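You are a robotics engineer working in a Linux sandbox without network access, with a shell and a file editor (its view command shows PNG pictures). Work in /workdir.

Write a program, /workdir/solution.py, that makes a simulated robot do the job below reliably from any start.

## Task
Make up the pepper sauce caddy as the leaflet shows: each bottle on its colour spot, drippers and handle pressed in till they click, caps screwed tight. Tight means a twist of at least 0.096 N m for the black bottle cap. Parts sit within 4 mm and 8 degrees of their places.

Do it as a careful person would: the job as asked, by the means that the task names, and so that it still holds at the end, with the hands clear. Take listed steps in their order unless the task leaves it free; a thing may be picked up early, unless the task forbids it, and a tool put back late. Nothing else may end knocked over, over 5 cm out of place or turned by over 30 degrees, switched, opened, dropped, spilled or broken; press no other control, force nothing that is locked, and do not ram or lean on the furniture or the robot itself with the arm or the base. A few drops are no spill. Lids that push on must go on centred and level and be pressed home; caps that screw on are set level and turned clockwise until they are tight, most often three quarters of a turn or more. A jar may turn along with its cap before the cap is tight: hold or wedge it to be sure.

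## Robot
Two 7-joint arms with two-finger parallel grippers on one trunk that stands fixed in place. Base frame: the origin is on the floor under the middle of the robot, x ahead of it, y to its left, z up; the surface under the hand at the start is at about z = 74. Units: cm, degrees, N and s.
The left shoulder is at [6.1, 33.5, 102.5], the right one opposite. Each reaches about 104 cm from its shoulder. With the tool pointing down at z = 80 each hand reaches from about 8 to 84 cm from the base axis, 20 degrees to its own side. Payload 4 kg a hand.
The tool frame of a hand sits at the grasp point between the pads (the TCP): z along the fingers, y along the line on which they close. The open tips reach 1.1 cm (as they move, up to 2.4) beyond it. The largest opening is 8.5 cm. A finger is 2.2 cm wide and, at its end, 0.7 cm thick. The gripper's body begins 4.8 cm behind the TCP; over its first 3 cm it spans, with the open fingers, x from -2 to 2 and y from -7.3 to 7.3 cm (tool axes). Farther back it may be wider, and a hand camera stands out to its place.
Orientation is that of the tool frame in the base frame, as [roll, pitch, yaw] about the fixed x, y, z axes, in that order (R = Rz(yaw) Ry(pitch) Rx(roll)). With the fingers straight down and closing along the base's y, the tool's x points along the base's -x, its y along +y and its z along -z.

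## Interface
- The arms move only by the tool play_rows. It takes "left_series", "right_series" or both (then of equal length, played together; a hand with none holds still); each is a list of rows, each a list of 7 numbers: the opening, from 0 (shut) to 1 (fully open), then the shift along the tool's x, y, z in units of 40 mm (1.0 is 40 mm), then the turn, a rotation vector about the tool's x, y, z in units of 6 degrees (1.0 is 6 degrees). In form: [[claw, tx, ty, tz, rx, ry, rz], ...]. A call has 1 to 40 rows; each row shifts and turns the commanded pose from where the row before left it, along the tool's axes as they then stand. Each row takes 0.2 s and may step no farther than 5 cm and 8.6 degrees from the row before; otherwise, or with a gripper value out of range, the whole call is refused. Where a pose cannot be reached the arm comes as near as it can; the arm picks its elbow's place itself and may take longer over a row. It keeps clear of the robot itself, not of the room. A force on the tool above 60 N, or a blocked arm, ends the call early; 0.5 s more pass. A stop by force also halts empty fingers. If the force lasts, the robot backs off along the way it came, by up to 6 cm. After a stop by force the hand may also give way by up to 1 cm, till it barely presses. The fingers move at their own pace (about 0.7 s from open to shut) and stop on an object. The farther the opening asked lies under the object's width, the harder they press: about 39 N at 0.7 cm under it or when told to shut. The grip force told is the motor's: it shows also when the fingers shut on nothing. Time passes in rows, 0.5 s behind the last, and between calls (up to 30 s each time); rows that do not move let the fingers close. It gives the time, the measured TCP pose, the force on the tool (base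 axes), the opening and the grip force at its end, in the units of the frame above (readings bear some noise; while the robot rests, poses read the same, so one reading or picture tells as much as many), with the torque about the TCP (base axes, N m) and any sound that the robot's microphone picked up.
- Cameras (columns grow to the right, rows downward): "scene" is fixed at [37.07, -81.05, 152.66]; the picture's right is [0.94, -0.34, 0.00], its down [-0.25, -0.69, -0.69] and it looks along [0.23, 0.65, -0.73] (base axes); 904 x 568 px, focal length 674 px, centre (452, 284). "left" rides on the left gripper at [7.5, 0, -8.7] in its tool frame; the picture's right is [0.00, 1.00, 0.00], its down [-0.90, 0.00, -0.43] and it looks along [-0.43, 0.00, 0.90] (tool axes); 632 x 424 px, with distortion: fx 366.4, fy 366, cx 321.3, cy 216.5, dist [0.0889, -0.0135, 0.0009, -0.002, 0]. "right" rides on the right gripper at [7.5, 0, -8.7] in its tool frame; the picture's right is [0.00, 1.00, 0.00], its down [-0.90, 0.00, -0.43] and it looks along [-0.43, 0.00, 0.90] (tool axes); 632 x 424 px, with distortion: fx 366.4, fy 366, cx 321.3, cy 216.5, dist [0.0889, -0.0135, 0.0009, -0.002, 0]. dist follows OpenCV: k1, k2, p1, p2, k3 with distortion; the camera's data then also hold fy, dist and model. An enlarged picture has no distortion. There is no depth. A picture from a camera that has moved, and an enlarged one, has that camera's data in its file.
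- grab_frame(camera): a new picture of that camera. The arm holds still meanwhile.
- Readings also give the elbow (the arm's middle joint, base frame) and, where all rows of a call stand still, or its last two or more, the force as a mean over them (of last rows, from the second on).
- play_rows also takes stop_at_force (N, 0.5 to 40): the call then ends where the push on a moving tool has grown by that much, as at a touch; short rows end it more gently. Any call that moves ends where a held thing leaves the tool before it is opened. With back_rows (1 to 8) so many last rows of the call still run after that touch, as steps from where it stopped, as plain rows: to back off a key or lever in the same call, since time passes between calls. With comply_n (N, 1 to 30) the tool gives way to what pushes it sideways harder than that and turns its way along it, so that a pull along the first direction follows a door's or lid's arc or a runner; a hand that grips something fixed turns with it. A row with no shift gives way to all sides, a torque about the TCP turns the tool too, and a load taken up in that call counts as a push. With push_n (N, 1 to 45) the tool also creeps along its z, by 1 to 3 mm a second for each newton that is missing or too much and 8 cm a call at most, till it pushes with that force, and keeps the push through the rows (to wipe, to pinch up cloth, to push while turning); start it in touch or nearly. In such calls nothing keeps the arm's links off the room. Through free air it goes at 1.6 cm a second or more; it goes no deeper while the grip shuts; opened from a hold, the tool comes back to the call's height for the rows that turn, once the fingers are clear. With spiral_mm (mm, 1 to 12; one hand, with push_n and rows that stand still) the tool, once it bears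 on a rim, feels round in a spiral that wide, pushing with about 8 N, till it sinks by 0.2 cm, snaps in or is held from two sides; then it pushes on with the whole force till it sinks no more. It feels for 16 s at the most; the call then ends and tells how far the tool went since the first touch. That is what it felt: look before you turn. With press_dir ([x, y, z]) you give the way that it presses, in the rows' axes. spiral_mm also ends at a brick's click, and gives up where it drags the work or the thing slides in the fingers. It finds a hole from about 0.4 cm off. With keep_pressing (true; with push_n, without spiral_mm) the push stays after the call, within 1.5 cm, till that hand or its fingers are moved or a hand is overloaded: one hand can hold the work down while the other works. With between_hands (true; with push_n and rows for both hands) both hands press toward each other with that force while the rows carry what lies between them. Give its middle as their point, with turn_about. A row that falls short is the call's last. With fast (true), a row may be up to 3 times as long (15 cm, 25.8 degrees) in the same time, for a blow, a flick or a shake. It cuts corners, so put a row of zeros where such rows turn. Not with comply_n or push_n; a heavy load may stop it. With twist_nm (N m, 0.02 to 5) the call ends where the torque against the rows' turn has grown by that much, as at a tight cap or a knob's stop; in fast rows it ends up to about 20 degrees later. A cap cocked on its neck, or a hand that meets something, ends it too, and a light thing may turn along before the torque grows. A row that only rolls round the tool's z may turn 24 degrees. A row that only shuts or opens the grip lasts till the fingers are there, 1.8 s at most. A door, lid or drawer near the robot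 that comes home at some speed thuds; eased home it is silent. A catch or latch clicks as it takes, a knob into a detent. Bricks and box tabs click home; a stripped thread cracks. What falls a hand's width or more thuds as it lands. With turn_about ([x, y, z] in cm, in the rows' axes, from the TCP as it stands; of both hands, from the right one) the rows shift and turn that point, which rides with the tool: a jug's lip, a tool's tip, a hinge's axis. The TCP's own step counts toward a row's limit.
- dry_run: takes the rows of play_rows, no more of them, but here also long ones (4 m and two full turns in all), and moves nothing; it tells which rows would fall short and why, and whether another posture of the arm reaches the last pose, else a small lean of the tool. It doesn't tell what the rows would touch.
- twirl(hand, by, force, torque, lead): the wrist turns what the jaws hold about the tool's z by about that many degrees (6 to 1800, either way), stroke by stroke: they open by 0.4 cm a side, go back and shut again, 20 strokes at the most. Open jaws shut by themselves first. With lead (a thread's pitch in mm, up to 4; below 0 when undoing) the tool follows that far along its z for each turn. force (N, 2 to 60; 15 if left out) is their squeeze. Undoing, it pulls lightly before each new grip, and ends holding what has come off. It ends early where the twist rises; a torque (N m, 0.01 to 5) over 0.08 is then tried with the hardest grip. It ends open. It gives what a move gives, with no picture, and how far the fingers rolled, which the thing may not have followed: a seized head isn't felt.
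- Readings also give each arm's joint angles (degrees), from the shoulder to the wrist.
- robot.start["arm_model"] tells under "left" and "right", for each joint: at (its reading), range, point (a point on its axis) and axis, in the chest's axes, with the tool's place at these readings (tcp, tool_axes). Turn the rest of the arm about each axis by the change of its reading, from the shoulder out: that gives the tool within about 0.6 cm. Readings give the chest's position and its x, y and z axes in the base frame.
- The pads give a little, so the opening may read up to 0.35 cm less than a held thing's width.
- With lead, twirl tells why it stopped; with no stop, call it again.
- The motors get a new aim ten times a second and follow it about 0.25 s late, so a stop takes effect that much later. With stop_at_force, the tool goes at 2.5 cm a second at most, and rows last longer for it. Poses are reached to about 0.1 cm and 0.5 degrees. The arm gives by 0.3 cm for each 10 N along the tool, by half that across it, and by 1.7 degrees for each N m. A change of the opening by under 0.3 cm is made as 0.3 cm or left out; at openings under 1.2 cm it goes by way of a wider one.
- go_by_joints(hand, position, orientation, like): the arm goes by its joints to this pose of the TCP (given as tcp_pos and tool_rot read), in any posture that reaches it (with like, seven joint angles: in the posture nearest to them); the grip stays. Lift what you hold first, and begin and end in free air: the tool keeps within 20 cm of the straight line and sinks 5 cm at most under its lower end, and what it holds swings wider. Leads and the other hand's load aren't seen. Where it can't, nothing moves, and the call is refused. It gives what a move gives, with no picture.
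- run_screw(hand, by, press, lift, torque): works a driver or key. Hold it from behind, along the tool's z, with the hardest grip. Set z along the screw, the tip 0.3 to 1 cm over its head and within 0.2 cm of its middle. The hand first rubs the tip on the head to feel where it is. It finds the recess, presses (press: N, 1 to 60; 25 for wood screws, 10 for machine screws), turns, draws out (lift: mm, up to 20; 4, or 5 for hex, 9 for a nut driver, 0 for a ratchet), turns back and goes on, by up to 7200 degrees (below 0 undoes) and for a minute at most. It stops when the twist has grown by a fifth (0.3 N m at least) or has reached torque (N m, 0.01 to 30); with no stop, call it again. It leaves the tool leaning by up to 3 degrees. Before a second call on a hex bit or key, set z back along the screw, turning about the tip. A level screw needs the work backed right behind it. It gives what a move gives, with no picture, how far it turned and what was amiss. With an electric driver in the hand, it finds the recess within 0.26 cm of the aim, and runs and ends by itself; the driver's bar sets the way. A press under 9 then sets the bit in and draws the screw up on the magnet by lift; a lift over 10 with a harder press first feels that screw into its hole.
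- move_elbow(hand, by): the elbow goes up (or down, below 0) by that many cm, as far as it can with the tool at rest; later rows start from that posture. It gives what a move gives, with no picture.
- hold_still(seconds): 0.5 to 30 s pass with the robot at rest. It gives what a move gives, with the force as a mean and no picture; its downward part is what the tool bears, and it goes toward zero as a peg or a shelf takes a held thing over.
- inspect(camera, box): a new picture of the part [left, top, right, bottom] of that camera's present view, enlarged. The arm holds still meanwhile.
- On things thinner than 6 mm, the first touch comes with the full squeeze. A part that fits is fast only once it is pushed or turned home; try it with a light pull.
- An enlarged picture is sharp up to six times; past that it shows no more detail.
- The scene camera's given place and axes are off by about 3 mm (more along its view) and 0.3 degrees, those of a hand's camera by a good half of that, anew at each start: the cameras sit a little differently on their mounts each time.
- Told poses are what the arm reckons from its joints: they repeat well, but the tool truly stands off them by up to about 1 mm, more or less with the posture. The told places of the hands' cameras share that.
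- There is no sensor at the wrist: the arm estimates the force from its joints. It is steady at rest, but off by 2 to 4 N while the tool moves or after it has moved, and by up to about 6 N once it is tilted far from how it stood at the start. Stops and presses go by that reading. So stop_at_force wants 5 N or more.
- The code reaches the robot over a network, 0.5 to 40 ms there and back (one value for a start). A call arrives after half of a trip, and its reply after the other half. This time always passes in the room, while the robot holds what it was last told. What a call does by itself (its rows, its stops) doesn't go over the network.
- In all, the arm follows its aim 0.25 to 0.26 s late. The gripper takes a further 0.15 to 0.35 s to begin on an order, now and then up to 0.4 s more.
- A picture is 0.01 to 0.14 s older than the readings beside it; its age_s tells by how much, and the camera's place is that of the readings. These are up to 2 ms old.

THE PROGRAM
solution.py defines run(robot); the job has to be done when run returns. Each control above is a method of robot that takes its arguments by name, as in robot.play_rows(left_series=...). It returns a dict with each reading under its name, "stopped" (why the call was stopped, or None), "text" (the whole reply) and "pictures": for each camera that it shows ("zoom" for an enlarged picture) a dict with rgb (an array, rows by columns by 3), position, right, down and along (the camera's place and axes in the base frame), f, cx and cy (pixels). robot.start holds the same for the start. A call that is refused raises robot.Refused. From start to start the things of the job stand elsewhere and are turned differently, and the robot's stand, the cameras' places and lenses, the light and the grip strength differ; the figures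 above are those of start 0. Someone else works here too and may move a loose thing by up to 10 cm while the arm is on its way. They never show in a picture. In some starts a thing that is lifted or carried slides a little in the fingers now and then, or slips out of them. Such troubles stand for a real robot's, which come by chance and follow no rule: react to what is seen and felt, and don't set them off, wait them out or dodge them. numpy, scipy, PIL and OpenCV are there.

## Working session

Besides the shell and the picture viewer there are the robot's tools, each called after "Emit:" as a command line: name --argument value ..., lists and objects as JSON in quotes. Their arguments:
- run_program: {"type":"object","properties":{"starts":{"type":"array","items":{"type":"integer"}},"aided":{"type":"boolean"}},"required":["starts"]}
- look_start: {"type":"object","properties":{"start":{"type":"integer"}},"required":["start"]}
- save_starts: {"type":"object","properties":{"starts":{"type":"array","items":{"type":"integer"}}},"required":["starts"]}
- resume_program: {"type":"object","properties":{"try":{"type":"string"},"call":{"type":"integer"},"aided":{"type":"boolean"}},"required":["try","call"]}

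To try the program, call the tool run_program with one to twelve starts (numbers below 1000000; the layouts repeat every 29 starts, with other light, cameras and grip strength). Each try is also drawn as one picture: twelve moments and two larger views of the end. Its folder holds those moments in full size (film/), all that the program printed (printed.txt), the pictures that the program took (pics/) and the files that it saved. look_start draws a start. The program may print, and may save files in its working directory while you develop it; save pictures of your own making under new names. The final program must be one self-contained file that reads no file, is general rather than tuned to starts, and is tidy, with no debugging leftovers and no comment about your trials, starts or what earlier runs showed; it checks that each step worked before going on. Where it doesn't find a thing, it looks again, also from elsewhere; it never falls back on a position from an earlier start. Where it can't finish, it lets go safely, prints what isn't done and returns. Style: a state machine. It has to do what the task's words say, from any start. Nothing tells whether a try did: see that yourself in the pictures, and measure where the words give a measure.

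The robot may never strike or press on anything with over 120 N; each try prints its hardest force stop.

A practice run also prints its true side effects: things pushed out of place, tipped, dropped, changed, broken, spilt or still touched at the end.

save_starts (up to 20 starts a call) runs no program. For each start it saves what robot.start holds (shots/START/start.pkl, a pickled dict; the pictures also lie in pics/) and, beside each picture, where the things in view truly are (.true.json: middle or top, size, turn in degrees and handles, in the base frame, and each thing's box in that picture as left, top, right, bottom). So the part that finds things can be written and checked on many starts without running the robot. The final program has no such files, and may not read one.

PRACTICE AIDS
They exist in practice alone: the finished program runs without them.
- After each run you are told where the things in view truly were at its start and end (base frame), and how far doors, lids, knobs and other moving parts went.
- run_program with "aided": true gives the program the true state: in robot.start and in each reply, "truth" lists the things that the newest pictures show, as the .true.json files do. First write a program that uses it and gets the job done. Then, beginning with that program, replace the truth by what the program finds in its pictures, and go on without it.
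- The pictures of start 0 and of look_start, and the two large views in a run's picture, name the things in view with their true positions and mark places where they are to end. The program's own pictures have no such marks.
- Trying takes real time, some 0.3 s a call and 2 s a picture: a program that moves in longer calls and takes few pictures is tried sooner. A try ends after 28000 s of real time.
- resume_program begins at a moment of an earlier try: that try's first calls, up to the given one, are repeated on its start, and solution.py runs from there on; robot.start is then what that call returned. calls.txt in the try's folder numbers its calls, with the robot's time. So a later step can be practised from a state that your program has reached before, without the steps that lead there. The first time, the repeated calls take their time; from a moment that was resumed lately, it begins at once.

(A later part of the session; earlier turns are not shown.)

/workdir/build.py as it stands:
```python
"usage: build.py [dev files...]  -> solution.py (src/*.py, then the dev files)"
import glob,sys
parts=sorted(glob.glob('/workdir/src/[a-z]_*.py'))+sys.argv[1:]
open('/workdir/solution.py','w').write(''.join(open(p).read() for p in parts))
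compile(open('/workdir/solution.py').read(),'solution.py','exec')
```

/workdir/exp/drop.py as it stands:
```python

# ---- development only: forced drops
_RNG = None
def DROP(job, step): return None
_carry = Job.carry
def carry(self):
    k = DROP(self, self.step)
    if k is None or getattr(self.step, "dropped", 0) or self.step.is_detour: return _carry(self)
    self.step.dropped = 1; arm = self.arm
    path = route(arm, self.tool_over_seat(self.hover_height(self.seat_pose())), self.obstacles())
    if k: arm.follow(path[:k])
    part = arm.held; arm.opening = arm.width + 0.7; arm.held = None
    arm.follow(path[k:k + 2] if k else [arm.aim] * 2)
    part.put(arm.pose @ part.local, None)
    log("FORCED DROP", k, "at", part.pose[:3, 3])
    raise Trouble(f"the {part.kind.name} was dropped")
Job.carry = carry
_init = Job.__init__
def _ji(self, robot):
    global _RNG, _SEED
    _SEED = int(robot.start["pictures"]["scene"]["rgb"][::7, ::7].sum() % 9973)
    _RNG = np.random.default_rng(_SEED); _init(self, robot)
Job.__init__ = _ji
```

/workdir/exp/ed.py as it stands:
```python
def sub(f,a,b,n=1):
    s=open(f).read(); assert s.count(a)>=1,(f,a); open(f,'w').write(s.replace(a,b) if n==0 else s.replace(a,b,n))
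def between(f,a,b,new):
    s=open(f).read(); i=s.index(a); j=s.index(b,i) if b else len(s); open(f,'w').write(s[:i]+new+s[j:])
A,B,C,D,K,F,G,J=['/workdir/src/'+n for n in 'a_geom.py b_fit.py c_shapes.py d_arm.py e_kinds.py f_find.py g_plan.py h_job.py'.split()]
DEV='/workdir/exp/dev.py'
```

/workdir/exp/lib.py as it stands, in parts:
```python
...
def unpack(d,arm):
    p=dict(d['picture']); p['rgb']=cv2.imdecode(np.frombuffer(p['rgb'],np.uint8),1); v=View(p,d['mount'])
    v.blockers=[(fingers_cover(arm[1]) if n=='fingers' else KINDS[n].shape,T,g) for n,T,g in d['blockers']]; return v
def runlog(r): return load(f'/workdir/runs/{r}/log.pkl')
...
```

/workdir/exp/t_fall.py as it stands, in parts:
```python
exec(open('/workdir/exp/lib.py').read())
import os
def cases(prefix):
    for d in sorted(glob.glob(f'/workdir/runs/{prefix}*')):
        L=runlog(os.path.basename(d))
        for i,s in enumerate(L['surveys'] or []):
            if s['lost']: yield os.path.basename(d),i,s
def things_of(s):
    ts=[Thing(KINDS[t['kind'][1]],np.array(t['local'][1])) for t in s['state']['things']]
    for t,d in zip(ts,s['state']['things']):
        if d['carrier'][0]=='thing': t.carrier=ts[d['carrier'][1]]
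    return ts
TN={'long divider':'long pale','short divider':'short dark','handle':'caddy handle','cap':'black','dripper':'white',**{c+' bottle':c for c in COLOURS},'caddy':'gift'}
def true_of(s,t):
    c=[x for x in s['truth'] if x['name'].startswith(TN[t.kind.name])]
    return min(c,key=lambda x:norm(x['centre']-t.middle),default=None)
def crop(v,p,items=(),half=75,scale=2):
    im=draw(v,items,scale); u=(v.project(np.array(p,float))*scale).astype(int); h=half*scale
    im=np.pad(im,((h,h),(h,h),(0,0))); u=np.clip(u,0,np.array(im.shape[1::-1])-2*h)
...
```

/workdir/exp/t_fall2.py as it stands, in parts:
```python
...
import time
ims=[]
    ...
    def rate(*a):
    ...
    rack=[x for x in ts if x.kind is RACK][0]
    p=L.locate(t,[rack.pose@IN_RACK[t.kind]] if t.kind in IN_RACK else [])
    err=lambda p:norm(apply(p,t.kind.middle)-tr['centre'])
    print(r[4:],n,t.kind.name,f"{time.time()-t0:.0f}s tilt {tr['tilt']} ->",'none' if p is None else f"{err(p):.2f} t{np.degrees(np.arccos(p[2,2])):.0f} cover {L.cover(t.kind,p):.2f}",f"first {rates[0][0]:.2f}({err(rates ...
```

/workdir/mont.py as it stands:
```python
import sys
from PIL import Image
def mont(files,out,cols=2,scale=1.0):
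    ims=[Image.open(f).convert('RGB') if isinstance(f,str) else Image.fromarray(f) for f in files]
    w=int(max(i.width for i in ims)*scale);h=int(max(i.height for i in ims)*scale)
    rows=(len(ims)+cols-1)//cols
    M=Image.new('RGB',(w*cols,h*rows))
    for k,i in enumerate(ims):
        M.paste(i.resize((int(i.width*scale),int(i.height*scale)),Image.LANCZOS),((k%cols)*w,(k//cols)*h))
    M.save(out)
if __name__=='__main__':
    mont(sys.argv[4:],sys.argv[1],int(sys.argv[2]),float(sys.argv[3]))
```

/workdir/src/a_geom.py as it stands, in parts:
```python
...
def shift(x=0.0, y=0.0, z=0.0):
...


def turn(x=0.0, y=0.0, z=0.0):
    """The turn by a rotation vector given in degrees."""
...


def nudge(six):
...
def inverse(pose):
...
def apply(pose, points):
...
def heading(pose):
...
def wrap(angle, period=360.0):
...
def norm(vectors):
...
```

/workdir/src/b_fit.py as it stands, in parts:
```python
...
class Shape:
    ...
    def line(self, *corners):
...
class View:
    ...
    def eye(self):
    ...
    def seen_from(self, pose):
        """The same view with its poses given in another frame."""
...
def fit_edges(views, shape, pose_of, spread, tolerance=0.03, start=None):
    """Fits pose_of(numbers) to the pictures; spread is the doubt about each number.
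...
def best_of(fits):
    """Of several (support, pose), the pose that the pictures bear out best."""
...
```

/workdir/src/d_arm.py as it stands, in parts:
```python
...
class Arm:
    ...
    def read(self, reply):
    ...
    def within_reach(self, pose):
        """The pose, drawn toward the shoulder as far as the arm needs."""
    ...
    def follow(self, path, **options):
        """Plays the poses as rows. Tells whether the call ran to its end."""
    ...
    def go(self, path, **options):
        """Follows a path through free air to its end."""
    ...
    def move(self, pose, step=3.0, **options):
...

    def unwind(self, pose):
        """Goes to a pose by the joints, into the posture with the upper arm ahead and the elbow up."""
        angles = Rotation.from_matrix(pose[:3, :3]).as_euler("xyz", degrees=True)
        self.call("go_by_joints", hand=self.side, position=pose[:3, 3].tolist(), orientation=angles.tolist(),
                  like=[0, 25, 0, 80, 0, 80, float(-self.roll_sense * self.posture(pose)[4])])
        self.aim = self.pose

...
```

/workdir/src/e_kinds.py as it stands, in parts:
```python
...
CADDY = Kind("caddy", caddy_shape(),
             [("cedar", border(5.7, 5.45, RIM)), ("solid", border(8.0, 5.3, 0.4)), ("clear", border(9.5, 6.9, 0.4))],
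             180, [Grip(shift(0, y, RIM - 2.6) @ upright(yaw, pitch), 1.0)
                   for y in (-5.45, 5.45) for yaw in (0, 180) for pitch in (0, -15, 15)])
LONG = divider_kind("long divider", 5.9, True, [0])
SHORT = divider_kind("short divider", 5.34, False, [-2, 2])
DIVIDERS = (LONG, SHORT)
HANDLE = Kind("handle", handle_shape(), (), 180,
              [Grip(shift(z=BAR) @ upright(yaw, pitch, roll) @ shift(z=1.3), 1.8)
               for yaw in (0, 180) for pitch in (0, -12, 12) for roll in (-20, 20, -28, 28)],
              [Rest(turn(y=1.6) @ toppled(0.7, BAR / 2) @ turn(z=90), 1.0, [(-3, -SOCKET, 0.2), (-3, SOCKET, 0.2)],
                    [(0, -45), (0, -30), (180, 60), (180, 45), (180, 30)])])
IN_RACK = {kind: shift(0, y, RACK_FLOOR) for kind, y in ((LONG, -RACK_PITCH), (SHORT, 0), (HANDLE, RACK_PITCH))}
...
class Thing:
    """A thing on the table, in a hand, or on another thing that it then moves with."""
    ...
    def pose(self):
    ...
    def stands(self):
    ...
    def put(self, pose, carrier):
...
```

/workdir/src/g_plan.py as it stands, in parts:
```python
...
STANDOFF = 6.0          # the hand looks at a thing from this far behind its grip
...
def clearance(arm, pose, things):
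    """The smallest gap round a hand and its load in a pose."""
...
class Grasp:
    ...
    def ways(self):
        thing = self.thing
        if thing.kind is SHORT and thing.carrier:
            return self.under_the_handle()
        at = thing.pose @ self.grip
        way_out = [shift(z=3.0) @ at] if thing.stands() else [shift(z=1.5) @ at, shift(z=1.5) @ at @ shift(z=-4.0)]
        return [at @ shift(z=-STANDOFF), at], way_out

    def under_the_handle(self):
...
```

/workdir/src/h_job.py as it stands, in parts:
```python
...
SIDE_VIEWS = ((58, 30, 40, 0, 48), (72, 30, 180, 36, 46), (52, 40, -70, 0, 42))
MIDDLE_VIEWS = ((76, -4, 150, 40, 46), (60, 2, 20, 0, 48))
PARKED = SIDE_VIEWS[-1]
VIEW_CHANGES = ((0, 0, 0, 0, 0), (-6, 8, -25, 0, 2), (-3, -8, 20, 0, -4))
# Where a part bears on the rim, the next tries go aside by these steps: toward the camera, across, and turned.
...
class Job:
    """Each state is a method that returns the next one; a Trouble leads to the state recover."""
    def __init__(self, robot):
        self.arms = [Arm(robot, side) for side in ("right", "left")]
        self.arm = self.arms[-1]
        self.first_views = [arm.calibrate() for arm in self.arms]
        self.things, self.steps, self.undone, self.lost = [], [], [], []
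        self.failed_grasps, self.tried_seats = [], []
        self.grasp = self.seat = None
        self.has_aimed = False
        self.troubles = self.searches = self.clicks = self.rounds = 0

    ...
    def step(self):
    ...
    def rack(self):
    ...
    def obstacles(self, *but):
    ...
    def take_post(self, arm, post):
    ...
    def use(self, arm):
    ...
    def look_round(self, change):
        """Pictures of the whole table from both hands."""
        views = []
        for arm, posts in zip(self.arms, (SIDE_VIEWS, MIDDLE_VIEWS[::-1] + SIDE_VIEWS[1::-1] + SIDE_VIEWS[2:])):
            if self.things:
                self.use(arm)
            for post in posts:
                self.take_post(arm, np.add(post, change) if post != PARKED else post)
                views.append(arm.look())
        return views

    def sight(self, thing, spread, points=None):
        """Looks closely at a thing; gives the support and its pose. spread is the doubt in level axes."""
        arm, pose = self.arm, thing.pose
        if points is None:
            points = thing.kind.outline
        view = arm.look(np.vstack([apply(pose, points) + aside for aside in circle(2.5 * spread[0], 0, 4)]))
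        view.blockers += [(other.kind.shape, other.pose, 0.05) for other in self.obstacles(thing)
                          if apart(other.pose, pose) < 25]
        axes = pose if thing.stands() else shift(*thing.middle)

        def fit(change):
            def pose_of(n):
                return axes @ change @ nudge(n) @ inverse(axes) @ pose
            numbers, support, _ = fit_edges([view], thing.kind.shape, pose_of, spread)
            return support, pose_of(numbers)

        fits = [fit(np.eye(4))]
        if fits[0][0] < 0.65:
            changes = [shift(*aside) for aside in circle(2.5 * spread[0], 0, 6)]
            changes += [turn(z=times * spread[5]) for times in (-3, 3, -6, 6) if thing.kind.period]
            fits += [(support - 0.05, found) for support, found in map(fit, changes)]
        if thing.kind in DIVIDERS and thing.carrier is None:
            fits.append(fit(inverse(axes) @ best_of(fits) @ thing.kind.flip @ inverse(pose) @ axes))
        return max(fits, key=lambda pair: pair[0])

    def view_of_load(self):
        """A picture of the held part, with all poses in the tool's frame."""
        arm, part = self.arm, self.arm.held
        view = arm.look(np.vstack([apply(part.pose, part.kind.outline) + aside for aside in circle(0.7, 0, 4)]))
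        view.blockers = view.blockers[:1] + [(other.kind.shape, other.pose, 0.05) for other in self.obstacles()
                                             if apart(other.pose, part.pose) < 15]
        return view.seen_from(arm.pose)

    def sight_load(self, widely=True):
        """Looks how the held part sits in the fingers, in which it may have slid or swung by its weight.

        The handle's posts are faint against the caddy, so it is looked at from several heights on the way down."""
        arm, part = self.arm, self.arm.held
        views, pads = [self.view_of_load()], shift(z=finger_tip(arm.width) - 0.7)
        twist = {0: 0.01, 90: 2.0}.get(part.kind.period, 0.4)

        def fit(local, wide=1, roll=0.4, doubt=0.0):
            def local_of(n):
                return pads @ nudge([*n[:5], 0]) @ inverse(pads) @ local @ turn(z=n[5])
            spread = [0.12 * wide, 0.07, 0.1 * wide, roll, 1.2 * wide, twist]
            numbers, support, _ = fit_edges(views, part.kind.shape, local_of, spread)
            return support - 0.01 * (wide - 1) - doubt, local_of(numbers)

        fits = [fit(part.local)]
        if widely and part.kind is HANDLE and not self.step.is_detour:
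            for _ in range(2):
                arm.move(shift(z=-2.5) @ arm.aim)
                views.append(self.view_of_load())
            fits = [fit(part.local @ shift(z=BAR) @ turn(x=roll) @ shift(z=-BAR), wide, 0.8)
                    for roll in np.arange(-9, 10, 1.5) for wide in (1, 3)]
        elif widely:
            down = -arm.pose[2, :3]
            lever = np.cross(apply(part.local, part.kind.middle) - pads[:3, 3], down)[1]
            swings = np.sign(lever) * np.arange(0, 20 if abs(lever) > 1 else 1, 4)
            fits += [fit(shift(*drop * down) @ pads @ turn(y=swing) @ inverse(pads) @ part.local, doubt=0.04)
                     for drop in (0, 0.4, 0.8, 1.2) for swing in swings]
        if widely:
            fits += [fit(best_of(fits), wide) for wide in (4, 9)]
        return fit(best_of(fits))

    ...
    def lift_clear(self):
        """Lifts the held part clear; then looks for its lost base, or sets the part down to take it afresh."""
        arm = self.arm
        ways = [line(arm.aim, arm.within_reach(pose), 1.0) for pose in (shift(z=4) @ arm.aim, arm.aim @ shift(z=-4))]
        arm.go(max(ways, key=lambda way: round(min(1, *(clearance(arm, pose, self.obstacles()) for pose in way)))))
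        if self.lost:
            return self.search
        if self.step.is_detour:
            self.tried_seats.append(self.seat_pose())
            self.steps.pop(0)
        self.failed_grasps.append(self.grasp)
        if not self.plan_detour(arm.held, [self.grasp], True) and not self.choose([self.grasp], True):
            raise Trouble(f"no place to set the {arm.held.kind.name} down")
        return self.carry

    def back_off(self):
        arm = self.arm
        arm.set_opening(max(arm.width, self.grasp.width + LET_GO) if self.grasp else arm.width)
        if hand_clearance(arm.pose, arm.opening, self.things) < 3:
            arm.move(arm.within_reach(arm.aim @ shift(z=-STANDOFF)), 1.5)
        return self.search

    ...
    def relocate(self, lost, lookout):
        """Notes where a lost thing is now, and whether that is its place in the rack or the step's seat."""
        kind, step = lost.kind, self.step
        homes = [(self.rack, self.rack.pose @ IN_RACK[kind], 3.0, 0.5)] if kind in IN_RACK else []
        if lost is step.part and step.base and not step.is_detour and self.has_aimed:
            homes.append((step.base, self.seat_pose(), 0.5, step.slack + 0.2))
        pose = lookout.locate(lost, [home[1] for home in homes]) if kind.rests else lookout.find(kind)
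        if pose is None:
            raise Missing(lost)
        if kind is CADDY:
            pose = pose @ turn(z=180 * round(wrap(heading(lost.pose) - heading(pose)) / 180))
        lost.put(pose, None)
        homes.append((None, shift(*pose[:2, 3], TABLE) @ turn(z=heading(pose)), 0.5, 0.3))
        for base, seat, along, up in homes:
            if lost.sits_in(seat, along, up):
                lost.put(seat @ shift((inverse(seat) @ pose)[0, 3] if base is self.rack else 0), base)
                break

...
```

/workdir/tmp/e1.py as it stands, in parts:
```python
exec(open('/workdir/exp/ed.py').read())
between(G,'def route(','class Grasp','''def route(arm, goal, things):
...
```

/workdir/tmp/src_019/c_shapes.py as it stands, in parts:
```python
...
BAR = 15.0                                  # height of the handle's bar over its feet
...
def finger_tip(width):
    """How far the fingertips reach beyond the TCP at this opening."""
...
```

```bash
cd /workdir && cp -r src src_021 && python3 - <<'E'
exec(open('exp/ed.py').read())
# parking
sub(J,"PARKED = SIDE_VIEWS[-1]\n","PARKED = (47, 53, -50, 0, 42)\n")
sub(J,"self.arm = self.arms[-1]","self.arm = self.arms[0]")
sub(J,"""            if self.things:
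                self.use(arm)
            for post in posts:
                self.take_post(arm, np.add(post, change) if post != PARKED else post)
""","""            self.use(arm)
            for post in posts:
                self.take_post(arm, np.add(post, change))
""")
# flip margin
sub(J,"""        def fit(change):
            def pose_of(n):
                return axes @ change @ nudge(n) @ inverse(axes) @ pose
            numbers, support, _ = fit_edges([view], thing.kind.shape, pose_of, spread)
            return support, pose_of(numbers)

        fits = [fit(np.eye(4))]
""","""        def fit(change, doubt=0.05):
            def pose_of(n):
                return axes @ change @ nudge(n) @ inverse(axes) @ pose
            numbers, support, _ = fit_edges([view], thing.kind.shape, pose_of, spread)
            return support - doubt, pose_of(numbers)

        fits = [fit(np.eye(4), 0.0)]
""")
sub(J,"            fits += [(support - 0.05, found) for support, found in map(fit, changes)]\n","            fits += map(fit, changes)\n")
sub(J,"""        if thing.kind in DIVIDERS and thing.carrier is None:
            fits.append(fit(inverse(axes) @ best_of(fits) @ thing.kind.flip @ inverse(pose) @ axes))
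        return max(fits, key=lambda pair: pair[0])
""","""        support, found = max(fits, key=lambda pair: pair[0])
        if thing.kind in DIVIDERS and thing.carrier is None:
            kept, flipped = (fit(inverse(axes) @ found @ change @ inverse(pose) @ axes, 0.0)
                             for change in (np.eye(4), thing.kind.flip))
            return flipped if flipped[0] > kept[0] + 0.03 else kept
        return support, found
""")
# load
between(J,"        arm, part = self.arm, self.arm.held\n        views, pads","        if widely:\n            fits += [fit(best_of(fits), wide)","""        arm, part = self.arm, self.arm.held
        views, pads = [self.view_of_load()], shift(z=finger_tip(arm.width) - 0.7)
        by_the_post = part.kind is HANDLE and self.grasp.width < 1.4
        twist = 3.0 if by_the_post else {0: 0.01, 90: 2.0}.get(part.kind.period, 0.4)

        def fit(local, wide=1, roll=0.4, doubt=0.0):
            pivot = shift(*(inverse(local) @ pads)[:3, 3])

            def local_of(n):
                return pads @ nudge([*n[:5], 0]) @ inverse(pads) @ local @ pivot @ turn(z=n[5]) @ inverse(pivot)
            spread = [0.12 * wide, 0.07, 0.1 * wide, roll, 1.2 * wide, twist]
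            numbers, support, _ = fit_edges(views, part.kind.shape, local_of, spread)
            return support - 0.01 * (wide - 1) - doubt, local_of(numbers)

        fits = [fit(part.local)]
        if widely and part.kind is HANDLE and not by_the_post:
            for _ in range(0 if self.step.is_detour else 2):
                arm.move(shift(z=-2.5) @ arm.aim)
                views.append(self.view_of_load())
            fits = [fit(part.local @ shift(z=BAR) @ turn(x=roll) @ shift(z=-BAR), wide, 0.8)
                    for roll in np.arange(-9, 10, 1.5) for wide in (1, 3)]
        elif widely:
            down = -arm.pose[2, :3]
            lever = np.cross(apply(part.local, part.kind.middle) - pads[:3, 3], down)[1]
            swings = np.sign(lever) * np.arange(0, 20 if abs(lever) > 1 else 1, 4)
            fits += [fit(shift(*drop * down) @ pads @ turn(y=swing) @ inverse(pads) @ part.local, doubt=0.04)
                     for drop in (0, 0.4, 0.8, 1.2) for swing in swings]
""")
# handle leaning in the rack
sub(J,"""        homes = [(self.rack, self.rack.pose @ IN_RACK[kind], 3.0, 0.5)] if kind in IN_RACK else []
""","""        homes = [(self.rack, self.rack.pose @ IN_RACK[kind] @ shift(z=1) @ turn(x=tilt) @ shift(z=-1), 3.0, 0.5)
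                 for tilt in ((0, -7, 7) if kind is HANDLE else (0,)) if kind in IN_RACK]
""")
sub(J,"""        lost.put(pose, None)
        homes.append(""","""        lost.put(pose, None)
        homes.sort(key=lambda home: norm(apply(home[1], kind.middle) - lost.middle))
        homes.append(""")
sub(G,"""        way_out = [shift(z=3.0) @ at] if thing.stands() else [shift(z=1.5) @ at, shift(z=1.5) @ at @ shift(z=-4.0)]
        return [at @ shift(z=-STANDOFF), at], way_out
""","""        way_in, lifted = [at @ shift(z=-STANDOFF), at], shift(z=1.5) @ at
        return way_in, [thing.pose @ shift(z=3.0) @ self.grip] if thing.stands() else [lifted, lifted @ shift(z=-4.0)]
""")
# retreat without insisting
sub(D,"""    def unwind(self""","""    def withdraw(self, pose):
        \"\"\"Goes toward a pose as far as the arm can.\"\"\"
        self.follow(line(self.aim, self.within_reach(pose), 1.2))
        self.aim = self.pose

    def unwind(self""")
sub(J,"""        ways = [line(arm.aim, arm.within_reach(pose), 1.0) for pose in (shift(z=4) @ arm.aim, arm.aim @ shift(z=-4))]
        arm.go(max(ways, key=lambda way: round(min(1, *(clearance(arm, pose, self.obstacles()) for pose in way)))))
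""","""        ways = [line(arm.aim, pose, 1.0) for pose in (shift(z=4) @ arm.aim, arm.aim @ shift(z=-4))]
        way = max(ways, key=lambda way: round(min(1, *(clearance(arm, pose, self.obstacles()) for pose in way))))
        arm.withdraw(way[-1])
""")
sub(J,"arm.move(arm.within_reach(arm.aim @ shift(z=-STANDOFF)), 1.5)","arm.withdraw(arm.aim @ shift(z=-STANDOFF))",0)
E
sed -i 's/p=L.locate(t,\[rack.pose@IN_RACK\[t.kind\]\] if t.kind in IN_RACK else \[\])/p=L.locate(t,[rack.pose@IN_RACK[t.kind]@shift(z=1)@turn(x=a)@shift(z=-1) for a in ((0,-7,7) if t.kind is HANDLE else (0,))] if t.kind in IN_RACK else [])/; s/first {rates\[0\]\[0\]:.2f}({err(rates\[0\]\[1\]):.1f})/first {[(round(float(x[0]),2),round(float(err(x[1])),1)) for x in rates[:3]]}/' exp/t_fall2.py
python3 - <<'E'
exec(open('/workdir/exp/t_fall.py').read())
for pre in ('021_start66','021_start67','021_start68','021_start70'):
    print(pre,[(n,s['state']['things'][s['lost'][-1]]['kind'][1][:6]) for n,(r,i,s) in enumerate(cases(pre))])
E
```

```text
021_start66 [(0, 'long d'), (1, 'green '), (2, 'yellow'), (3, 'handle'), (4, 'handle')]
021_start67 [(0, 'long d'), (1, 'short '), (2, 'green '), (3, 'green '), (4, 'yellow'), (5, 'handle'), (6, 'handle')]
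021_start68 [(0, 'brown '), (1, 'green '), (2, 'yellow'), (3, 'handle'), (4, 'handle')]
021_start70 [(0, 'brown '), (1, 'green '), (2, 'yellow'), (3, 'handle')]
```

```bash
cd /workdir && (python3 exp/t_fall2.py 021_start66:3,4 021_start68:3,4 & python3 exp/t_fall2.py 021_start67:5,6 021_start70:3; wait)
cat > exp/t_post.py <<'E'
exec(open('/workdir/exp/lib.py').read())
L=runlog('021_start69')
class O: pass
for i in (43,46,48,50,52,54):
    f=L['fits'][i]; v=unpack(f['view'],f['arm']); T,w=f['arm']
    j=Job.__new__(Job); a=j.arm=O(); a.pose=T; a.width=w; a.held=Thing(HANDLE,inverse(T)@f['before']); j.grasp=O(); j.grasp.width=1.0
    s=O(); s.is_detour=True; j.steps=[s]; j.view_of_load=lambda: v.seen_from(T)
    sup,loc=j.sight_load(); p=T@loc
    tr=[t for t in f['truth'] if t['name'].startswith('caddy h')][0]
    print(i,f"was {f['support']:.2f} now {sup:.2f}",tr['centre']-apply(p,HANDLE.middle),tr['centre']-apply(f['after'],HANDLE.middle),wrap(tr['yaw']-heading(p),180))
E
python3 exp/t_post.py
```

```text
start66 3 handle 23s tilt 7 -> 0.18 t6 cover 0.92 first [(0.0, 0.6), (0.26, 0.2), (0.0, 1.2)] right 0.26 wrong 0.05
start67 5 handle 24s tilt 7 -> 0.15 t7 cover 0.85 first [(0.0, 0.8), (0.47, 0.1), (0.0, 1.2)] right 0.47 wrong 0.05
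start66 4 handle 22s tilt 7 -> 0.08 t7 cover 0.98 first [(0.0, 0.7), (0.24, 0.1), (0.0, 0.9)] right 0.24 wrong 0.06
start67 6 handle 25s tilt 7 -> 0.11 t7 cover 0.89 first [(0.0, 0.7), (0.41, 0.1), (0.0, 2.3)] right 0.41 wrong 0.12
start68 3 handle 25s tilt 99 -> 0.23 t100 cover 0.53 first [(0.0, 8.0), (0.0, 7.6), (0.0, 8.0)] right 0.13 wrong 0.03
start70 3 handle 28s tilt 101 -> 0.36 t100 cover 0.71 first [(0.0, 10.6), (0.0, 9.7), (0.0, 11.1)] right 0.20 wrong 0.10
start68 4 handle 21s tilt 99 -> 0.25 t99 cover 0.61 first [(0.0, 9.9), (0.0, 10.0), (0.0, 9.6)] right 0.20 wrong 0.07
43 was 0.88 now 0.88 [-0.31 -0.16 -0.98] [-0.32 -0.15 -0.92] -0.030088615697593468
46 was 0.55 now 0.82 [0.14 0.   0.08] [ 0.41 -0.09 -0.05] -0.1759399780225266
48 was 0.51 now 0.82 [ 0.07 -0.02  0.12] [ 0.52 -0.17  0.01] 0.24765534957228397
50 was 0.54 now 0.86 [ 0.11 -0.05  0.08] [ 0.52 -0.2   0.  ] -0.10612899993910219
52 was 0.48 now 0.82 [ 0.09 -0.09  0.1 ] [ 0.47 -0.22  0.09] 0.6208800773614342
54 was 0.44 now 0.82 [ 0.17 -0.02  0.04] [ 0.68 -0.12  0.05] 0.6293840121174412
```

```bash
cd /workdir && timeout 500 python3 exp/fake.py 0 7 2>&1 | cut -c1-600; cat > exp/drops2.py <<'E'
ONLY = lambda s: s.kind in (CADDY, LONG, SHORT, HANDLE) or "brown" in s.name or "green" in s.name
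def DROP(job, step):
    if step.kind is CADDY: return None
    chance = 0.0 if "bottle" in step.kind.name else 1.0 if step.kind is HANDLE else 0.5
    if _RNG.random() >= chance: return None
    return int(_RNG.choice([0, 1, 2, 3] if step.kind in (LONG, SHORT, HANDLE) else [0, 1, 2, 3, 5]))
E
python3 build.py exp/dev.py exp/drop.py exp/drops2.py && python3 -c "import solution"
```

```text
0 cad:l0/0.0/0.0->[ 42. -10.] lon:l0/0.6/0.4 sho:l0/0.1/2.2 bro:l12/0.3/0.0 gre:l0/0.0/0.0 yel:l0/0.0/0.0 red:l0/0.0/0.0 dri:r0/0.0/0.0 dri:r0/0.0/0.1 dri:r10/0.2/0.0 dri:r10/0.3/0.0 cap:r0/0.0/0.0 cap:r0/0.2/0.0 cap:r0/0.0/0.0 cap:r0/0.3/0.0 han:l20/1.3/0.0 rows 487s cpu 7
7 lon:l0/0.0/0.4 sho:l10/4.0/2.2 bro:r12/0.3/0.0 gre:r0/0.2/0.0 yel:l12/1.4/0.0 red:l12/0.4/0.0 dri:l0/0.2/0.0 dri:r0/0.0/0.0 dri:r10/0.2/0.0 dri:r10/0.3/0.0 cap:r0/0.0/0.0 cap:r0/0.4/0.0 cap:r0/0.6/0.0 cap:r10/0.8/0.0 han:l20/1.3/0.0 rows 478s cpu 8
```

Emit:
run_program --starts '[67,69,71,87,91,95]' --aided true

```text
start 67: the program ran to its end; ended at 917 s after 340 calls; force stops 0; side effects: none; picture: runs/022_start67/film.png
truly, at the start (base frame, cm): gift caddy middle [46.1, 17.2, 76.6], turned 79.0 degrees; long pale divider middle [63.3, 12.0, 76.6], turned -53.0 degrees; short dark divider middle [66.9, 14.8, 76.6], turned -53.0 degrees; red sauce bottle middle [55.4, 31.0, 79.6], turned 159.0 degrees; yellow sauce bottle middle [82.9, 20.4, 79.6], turned -153.0 degrees; green sauce bottle middle [83.6, 3.6, 79.6], turned -72.0 degrees; brown sauce bottle middle [44.9, 44.2, 79.6], turned 101.0 degrees; white dripper middle [76.0, -8.5, 75.0], turned -74.0 degrees; black bottle cap middle [73.1, -14.9, 75.6], turned -92.0 degrees; white dripper middle [68.4, -3.7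, 75.0], turned -45.0 degrees; black bottle cap middle [79.8, -16.3, 75.6], turned 99.0 degrees; white dripper middle [75.6, -29.6, 75.0], turned 33.0 degrees; black bottle cap middle [57.9, -38.8, 75.6], turned 4.0 degrees; white dripper middle [70.1, -42.2, 75.0], turned 163.0 degrees; black bottle cap middle [56.5, -8.9, 75.6], turned 35.0 degrees; caddy handle middle [70.4, 17.5, 82.3], turned -53.0 degrees
truly, at the end (base frame, cm): gift caddy middle [42.0, 9.8, 76.6], turned 60.0 degrees; long pale divider middle [60.0, -27.1, 79.9], turned -10.0 degrees; short dark divider middle [66.9, 14.8, 76.6], turned -53.0 degrees; red sauce bottle middle [55.4, 31.0, 79.6], turned 159.0 degrees; yellow sauce bottle middle [82.9, 20.4, 79.6], turned -153.0 degrees; green sauce bottle middle [83.6, 3.6, 79.6], turned -72.0 degrees; brown sauce bottle middle [44.9, 44.2, 79.6], turned 101.0 degrees; white dripper middle [76.0, -8.5, 75.0], turned -74.0 degrees; black bottle cap middle [73.1, -14.9, 75.6], turned -92.0 degrees; white dripper middle [68.4, -3.7, 75.0], turned -45.0 degrees; black bottle cap middle [79.8, -16.3, 75.6], turned 99.0 degrees; white dripper middle [75.6, -29.6, 75.0], turned 33.0 degrees; black bottle cap middle [57.9, -38.8, 75.6], turned 4.0 degrees; white dripper middle [70.1, -42.2, 75.0], turned 163.0 degrees; black bottle cap middle [56.5, -8.9, 75.6], turned 35.0 degrees; caddy handle middle [70.4, 17.5, 82.3], turned -53.0 degrees
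Trouble: the long divider was dropped
Trouble: the long divider does not sit in its place
Trouble: the left arm fell short by 1.0 cm and 4 degrees
Trouble: no clear grip on the long divider
Not done: long divider
Not done: short divider
Not done: brown bottle
Not done: green bottle
Not done: dripper of the brown bottle
Not done: dripper of the green bottle
Not done: cap of the brown bottle
Not done: cap of the green bottle
Not done: handle

start 69: the program ran to its end; ended at 592 s after 276 calls; force stops 0; side effects: none; picture: runs/022_start69/film.png
truly, at the start (base frame, cm): gift caddy middle [52.5, -4.4, 76.6], turned -16.0 degrees; long pale divider middle [62.7, 25.6, 76.6], turned -105.0 degrees; short dark divider middle [67.1, 24.4, 76.6], turned -105.0 degrees; red sauce bottle middle [51.0, 34.0, 79.6], turned 44.0 degrees; yellow sauce bottle middle [45.9, 27.3, 79.6], turned -177.0 degrees; green sauce bottle middle [39.2, 14.6, 79.6], turned 132.0 degrees; brown sauce bottle middle [81.8, 27.4, 79.6], turned 74.0 degrees; white dripper middle [50.0, 8.3, 75.0], turned 166.0 degrees; black bottle cap middle [67.7, -25.9, 75.6], turned -45.0 degrees; white dripper middle [67.7, -9.1, 75.0], turned -72.0 degrees; black bottle cap middle [29.9, -35.0, 75.6], turned 174.0 degrees; white dripper middle [67.8, -43.1, 75.0], turned 77.0 degrees; black bottle cap middle [69.4, -31.1, 75.6], turned -6.0 degrees; white dripper middle [47.1, -17.6, 75.0], turned 148.0 degrees; black bottle cap middle [44.2, -35.7, 75.6], turned 22.0 degrees; caddy handle middle [71.4, 23.2, 82.3], turned -105.0 degrees
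truly, at the end (base frame, cm): 
Trouble: the long divider was dropped
Trouble: the long divider has swung in the fingers
Trouble: the long divider does not sit in its place
Trouble: the long divider does not sit in its place
Trouble: the long divider does not sit in its place
Trouble: the long divider does not sit in its place
Trouble: no clear grip on the long divider
Not done: long divider
Not done: short divider
Not done: brown bottle
Not done: green bottle
Not done: dripper of the brown bottle
Not done: dripper of the green bottle
Not done: cap of the brown bottle
Not done: cap of the green bottle
Not done: handle

start 71: the program ran to its end; ended at 660 s after 272 calls; force stops 0; side effects: none; picture: runs/022_start71/film.png
truly, at the start (base frame, cm): gift caddy middle [51.3, 6.6, 76.6], turned 123.0 degrees; long pale divider middle [59.9, 36.3, 76.6], turned -114.0 degrees; short dark divider middle [64.0, 34.5, 76.6], turned -114.0 degrees; red sauce bottle middle [75.7, 11.5, 79.6], turned 141.0 degrees; yellow sauce bottle middle [73.5, 49.9, 79.6], turned -13.0 degrees; green sauce bottle middle [78.9, 3.0, 79.6], turned 133.0 degrees; brown sauce bottle middle [44.4, 44.1, 79.6], turned -15.0 degrees; white dripper middle [82.7, -16.5, 75.0], turned 78.0 degrees; black bottle cap middle [72.5, -11.1, 75.6], turned -64.0 degrees; white dripper middle [50.2, -7.2, 75.0], turned -39.0 degrees; black bottle cap middle [60.1, -35.3, 75.6], turned -100.0 degrees; white dripper middle [58.0, -16.3, 75.0], turned 5.0 degrees; black bottle cap middle [68.1, 4.0, 75.6], turned -66.0 degrees; white dripper middle [72.9, -24.4, 75.0], turned 27.0 degrees; black bottle cap middle [36.6, -21.8, 75.6], turned -165.0 degrees; caddy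 handle middle [68.2, 32.7, 82.3], turned -114.0 degrees
truly, at the end (base frame, cm): gift caddy middle [51.4, 6.6, 76.6], turned 123.0 degrees; long pale divider middle [51.4, 6.5, 77.0], turned 123.0 degrees; short dark divider middle [56.6, 32.2, 75.6], turned -113.0 degrees; red sauce bottle middle [75.7, 11.5, 79.6], turned 141.0 degrees; yellow sauce bottle middle [73.5, 49.9, 79.6], turned -13.0 degrees; green sauce bottle middle [78.9, 3.0, 79.6], turned 133.0 degrees; brown sauce bottle middle [44.4, 44.1, 79.6], turned -15.0 degrees; white dripper middle [82.7, -16.5, 75.0], turned 78.0 degrees; black bottle cap middle [72.5, -11.1, 75.6], turned -64.0 degrees; white dripper middle [50.2, -7.2, 75.0], turned -39.0 degrees; black bottle cap middle [60.1, -35.3, 75.6], turned -100.0 degrees; white dripper middle [58.0, -16.3, 75.0], turned 5.0 degrees; black bottle cap middle [68.1, 4.0, 75.6], turned -66.0 degrees; white dripper middle [72.9, -24.4, 75.0], turned 27.0 degrees; black bottle cap middle [36.6, -21.8, 75.6], turned -165.0 degrees; caddy handle middle [68.5, 32.6, 82.3], turned -113.0 degrees
Trouble: the short divider was dropped
Trouble: the right arm fell short by 2.5 cm and 3 degrees
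Trouble: the fingers closed to 0.0 cm on the short divider
Trouble: the fingers closed to 0.0 cm on the short divider
Trouble: the fingers closed to 0.0 cm on the short divider
Trouble: the fingers closed to 0.0 cm on the short divider
Trouble: the fingers closed to 0.0 cm on the short divider
Trouble: no clear grip on the short divider
Not done: short divider
Not done: brown bottle
Not done: green bottle
Not done: dripper of the brown bottle
Not done: dripper of the green bottle
Not done: cap of the brown bottle
Not done: cap of the green bottle
Not done: handle

start 87: the program ran to its end; ended at 913 s after 461 calls; force stops 0; side effects: none; picture: runs/022_start87/film.png
truly, at the start (base frame, cm): gift caddy middle [51.1, -21.5, 76.6], turned -168.0 degrees; long pale divider middle [73.3, 18.0, 76.6], turned -86.0 degrees; short dark divider middle [77.8, 18.3, 76.6], turned -86.0 degrees; red sauce bottle middle [52.6, 28.5, 79.6], turned -19.0 degrees; yellow sauce bottle middle [60.7, 28.6, 79.6], turned 17.0 degrees; green sauce bottle middle [58.2, 16.8, 79.6], turned -74.0 degrees; brown sauce bottle middle [63.6, -2.3, 79.6], turned 6.0 degrees; white dripper middle [79.2, -44.6, 75.0], turned 40.0 degrees; black bottle cap middle [74.2, -26.8, 75.6], turned 90.0 degrees; white dripper middle [65.8, -20.3, 75.0], turned -119.0 degrees; black bottle cap middle [58.2, -40.7, 75.6], turned 31.0 degrees; white dripper middle [76.8, -21.2, 75.0], turned -129.0 degrees; black bottle cap middle [58.8, -47.2, 75.6], turned -39.0 degrees; white dripper middle [59.1, -35.4, 75.0], turned -75.0 degrees; black bottle cap middle [71.0, -12.3, 75.6], turned 70.0 degrees; caddy handle middle [82.3, 18.6, 82.3], turned -86.0 degrees
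truly, at the end (base frame, cm): gift caddy middle [44.0, -12.9, 76.6], turned 125.0 degrees; long pale divider middle [44.0, -12.8, 77.0], turned 125.0 degrees; short dark divider middle [44.0, -12.8, 77.0], turned -145.0 degrees; red sauce bottle middle [52.6, 28.5, 79.6], turned -19.0 degrees; yellow sauce bottle middle [60.7, 28.6, 79.6], turned 17.0 degrees; green sauce bottle middle [43.3, -16.5, 80.4], turned -146.0 degrees; brown sauce bottle middle [40.3, -12.2, 80.4], turned -56.0 degrees; black bottle cap middle [43.3, -16.5, 86.0], turned 64.0 degrees; white dripper middle [65.9, -20.5, 75.0], turned -114.0 degrees; black bottle cap middle [40.3, -12.2, 86.0], turned 14.0 degrees; white dripper middle [80.5, -21.2, 75.0], turned -72.0 degrees; black bottle cap middle [58.8, -47.2, 75.6], turned -39.0 degrees; black bottle cap middle [68.4, -10.9, 75.5], turned 58.0 degrees; caddy handle middle [100.2, 24.8, 74.7], turned -24.0 degrees; divider rack middle [77.9, 18.3, 75.2], turned -86.0 degrees; dripper rack middle [65.0, -37.0, 74.6], turned -90.0 degrees
Trouble: the long divider was dropped
Trouble: the dripper was dropped
Trouble: the dripper was dropped
Trouble: the cap was dropped
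Trouble: the cap is not where it was
Trouble: the caddy is not where it was
Trouble: the handle was dropped
Trouble: the handle lies out of reach
Trouble: the handle is not where it was
"solution.py", line 970, in __init__
    self.tones = [tones_of(view) for view in views]
                  ~~~~~~~~^^^^^^
  File "solution.py", line 942, in tones_of
    table = np.median(view.sample(view.project(top[view.sees(top)])[None])[0], 0)
                      ~~~~~~~~~~~^^^^^^^^^^^^^^^^^^^^^^^^^^^^^^^^^^^^^^^^^
  File "solution.py", line 242, in sample
    values = cv2.remap(image, flat, None, cv2.INTER_LINEAR, borderMode=cv2.BORDER_REPLICATE)
cv2.error: OpenCV(4.12.0) /io/opencv/modules/imgproc/src/imgwarp.cpp:1703: error: (-215:Assertion failed) !_map1.empty() in function 'remap'

start 91: the program ran to its end; ended at 677 s after 286 calls; force stops 0; side effects: none; picture: runs/022_start91/film.png
truly, at the start (base frame, cm): gift caddy middle [53.1, 1.9, 76.6], turned -87.0 degrees; long pale divider middle [73.1, 31.4, 76.6], turned -104.0 degrees; short dark divider middle [77.5, 30.3, 76.6], turned -104.0 degrees; red sauce bottle middle [72.9, 15.2, 79.6], turned 12.0 degrees; yellow sauce bottle middle [46.7, 43.5, 79.6], turned 72.0 degrees; green sauce bottle middle [42.6, 23.8, 79.6], turned 12.0 degrees; brown sauce bottle middle [47.8, 32.1, 79.6], turned -72.0 degrees; white dripper middle [70.2, -3.4, 75.0], turned 0.0 degrees; black bottle cap middle [44.2, -11.3, 75.6], turned -117.0 degrees; white dripper middle [73.7, 7.0, 75.0], turned 119.0 degrees; black bottle cap middle [54.2, -11.5, 75.6], turned -21.0 degrees; white dripper middle [59.2, -11.6, 75.0], turned 27.0 degrees; black bottle cap middle [62.9, 6.2, 75.6], turned -107.0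 degrees; white dripper middle [75.8, -3.4, 75.0], turned 121.0 degrees; black bottle cap middle [55.8, -33.5, 75.6], turned 36.0 degrees; caddy handle middle [81.8, 29.2, 82.3], turned -104.0 degrees
truly, at the end (base frame, cm): gift caddy middle [53.1, 1.9, 76.6], turned -87.0 degrees; long pale divider middle [60.2, 21.1, 79.9], turned 8.0 degrees; short dark divider middle [77.5, 30.3, 76.6], turned -104.0 degrees; red sauce bottle middle [72.9, 15.2, 79.6], turned 12.0 degrees; yellow sauce bottle middle [46.7, 43.5, 79.6], turned 72.0 degrees; green sauce bottle middle [42.6, 23.8, 79.6], turned 12.0 degrees; brown sauce bottle middle [47.8, 32.1, 79.6], turned -72.0 degrees; white dripper middle [70.2, -3.4, 75.0], turned 0.0 degrees; black bottle cap middle [44.2, -11.3, 75.6], turned -117.0 degrees; white dripper middle [73.7, 7.0, 75.0], turned 119.0 degrees; black bottle cap middle [54.2, -11.5, 75.6], turned -21.0 degrees; white dripper middle [59.2, -11.6, 75.0], turned 27.0 degrees; black bottle cap middle [62.9, 6.2, 75.6], turned -107.0 degrees; white dripper middle [75.8, -3.4, 75.0], turned 121.0 degrees; black bottle cap middle [55.8, -33.5, 75.6], turned 36.0 degrees; caddy handle middle [81.8, 29.2, 82.3], turned -104.0 degrees
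Trouble: the long divider was dropped
Trouble: the long divider does not sit in its place
Trouble: the long divider does not sit in its place
Trouble: no clear grip on the long divider
Not done: long divider
Not done: short divider
Not done: brown bottle
Not done: green bottle
Not done: dripper of the brown bottle
Not done: dripper of the green bottle
Not done: cap of the brown bottle
Not done: cap of the green bottle
Not done: handle

start 95: the program ran to its end; ended at 1198 s after 398 calls; force stops 0; side effects: none; picture: runs/022_start95/film.png
truly, at the start (base frame, cm): gift caddy middle [65.7, -4.5, 76.6], turned -42.0 degrees; long pale divider middle [67.1, 22.1, 76.6], turned -86.0 degrees; short dark divider middle [71.6, 22.5, 76.6], turned -86.0 degrees; red sauce bottle middle [55.7, 37.2, 79.6], turned 97.0 degrees; yellow sauce bottle middle [41.7, 24.5, 79.6], turned 87.0 degrees; green sauce bottle middle [49.5, 6.9, 79.6], turned 161.0 degrees; brown sauce bottle middle [44.1, -2.8, 79.6], turned -78.0 degrees; white dripper middle [43.7, -43.1, 75.0], turned 115.0 degrees; black bottle cap middle [41.3, -22.0, 75.6], turned -106.0 degrees; white dripper middle [66.9, -18.7, 75.0], turned 166.0 degrees; black bottle cap middle [49.5, -9.8, 75.6], turned 176.0 degrees; white dripper middle [65.9, -32.8, 75.0], turned -136.0 degrees; black bottle cap middle [70.1, -37.6, 75.6], turned 94.0 degrees; white dripper middle [73.4, -20.1, 75.0], turned 67.0 degrees; black bottle cap middle [57.3, -18.8, 75.6], turned 87.0 degrees; caddy handle middle [76.1, 22.8, 82.3], turned -86.0 degrees
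truly, at the end (base frame, cm): gift caddy middle [36.0, 7.8, 76.6], turned -120.0 degrees; long pale divider middle [57.2, 21.3, 74.4], turned -85.0 degrees; short dark divider middle [71.6, 22.5, 76.6], turned -86.0 degrees; red sauce bottle middle [55.7, 37.2, 79.6], turned 97.0 degrees; yellow sauce bottle middle [41.7, 24.5, 79.6], turned 87.0 degrees; green sauce bottle middle [49.5, 6.9, 79.6], turned 161.0 degrees; brown sauce bottle middle [44.1, -2.8, 79.6], turned -78.0 degrees; white dripper middle [43.7, -43.1, 75.0], turned 115.0 degrees; black bottle cap middle [41.3, -22.0, 75.6], turned -106.0 degrees; white dripper middle [66.9, -18.7, 75.0], turned 166.0 degrees; black bottle cap middle [49.5, -9.8, 75.6], turned 176.0 degrees; white dripper middle [65.9, -32.8, 75.0], turned -136.0 degrees; black bottle cap middle [70.1, -37.6, 75.6], turned 94.0 degrees; white dripper middle [73.4, -20.1, 75.0], turned 67.0 degrees; black bottle cap middle [57.3, -18.8, 75.6], turned 87.0 degrees; caddy handle middle [76.1, 22.8, 82.3], turned -86.0 degrees
Trouble: the fingers closed to 0.3 cm on the caddy
Trouble: the long divider was dropped
Trouble: no clear grip on the long divider
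Not done: long divider
Not done: short divider
Not done: brown bottle
Not done: green bottle
Not done: dripper of the brown bottle
Not done: dripper of the green bottle
Not done: cap of the brown bottle
Not done: cap of the green bottle
Not done: handle
```

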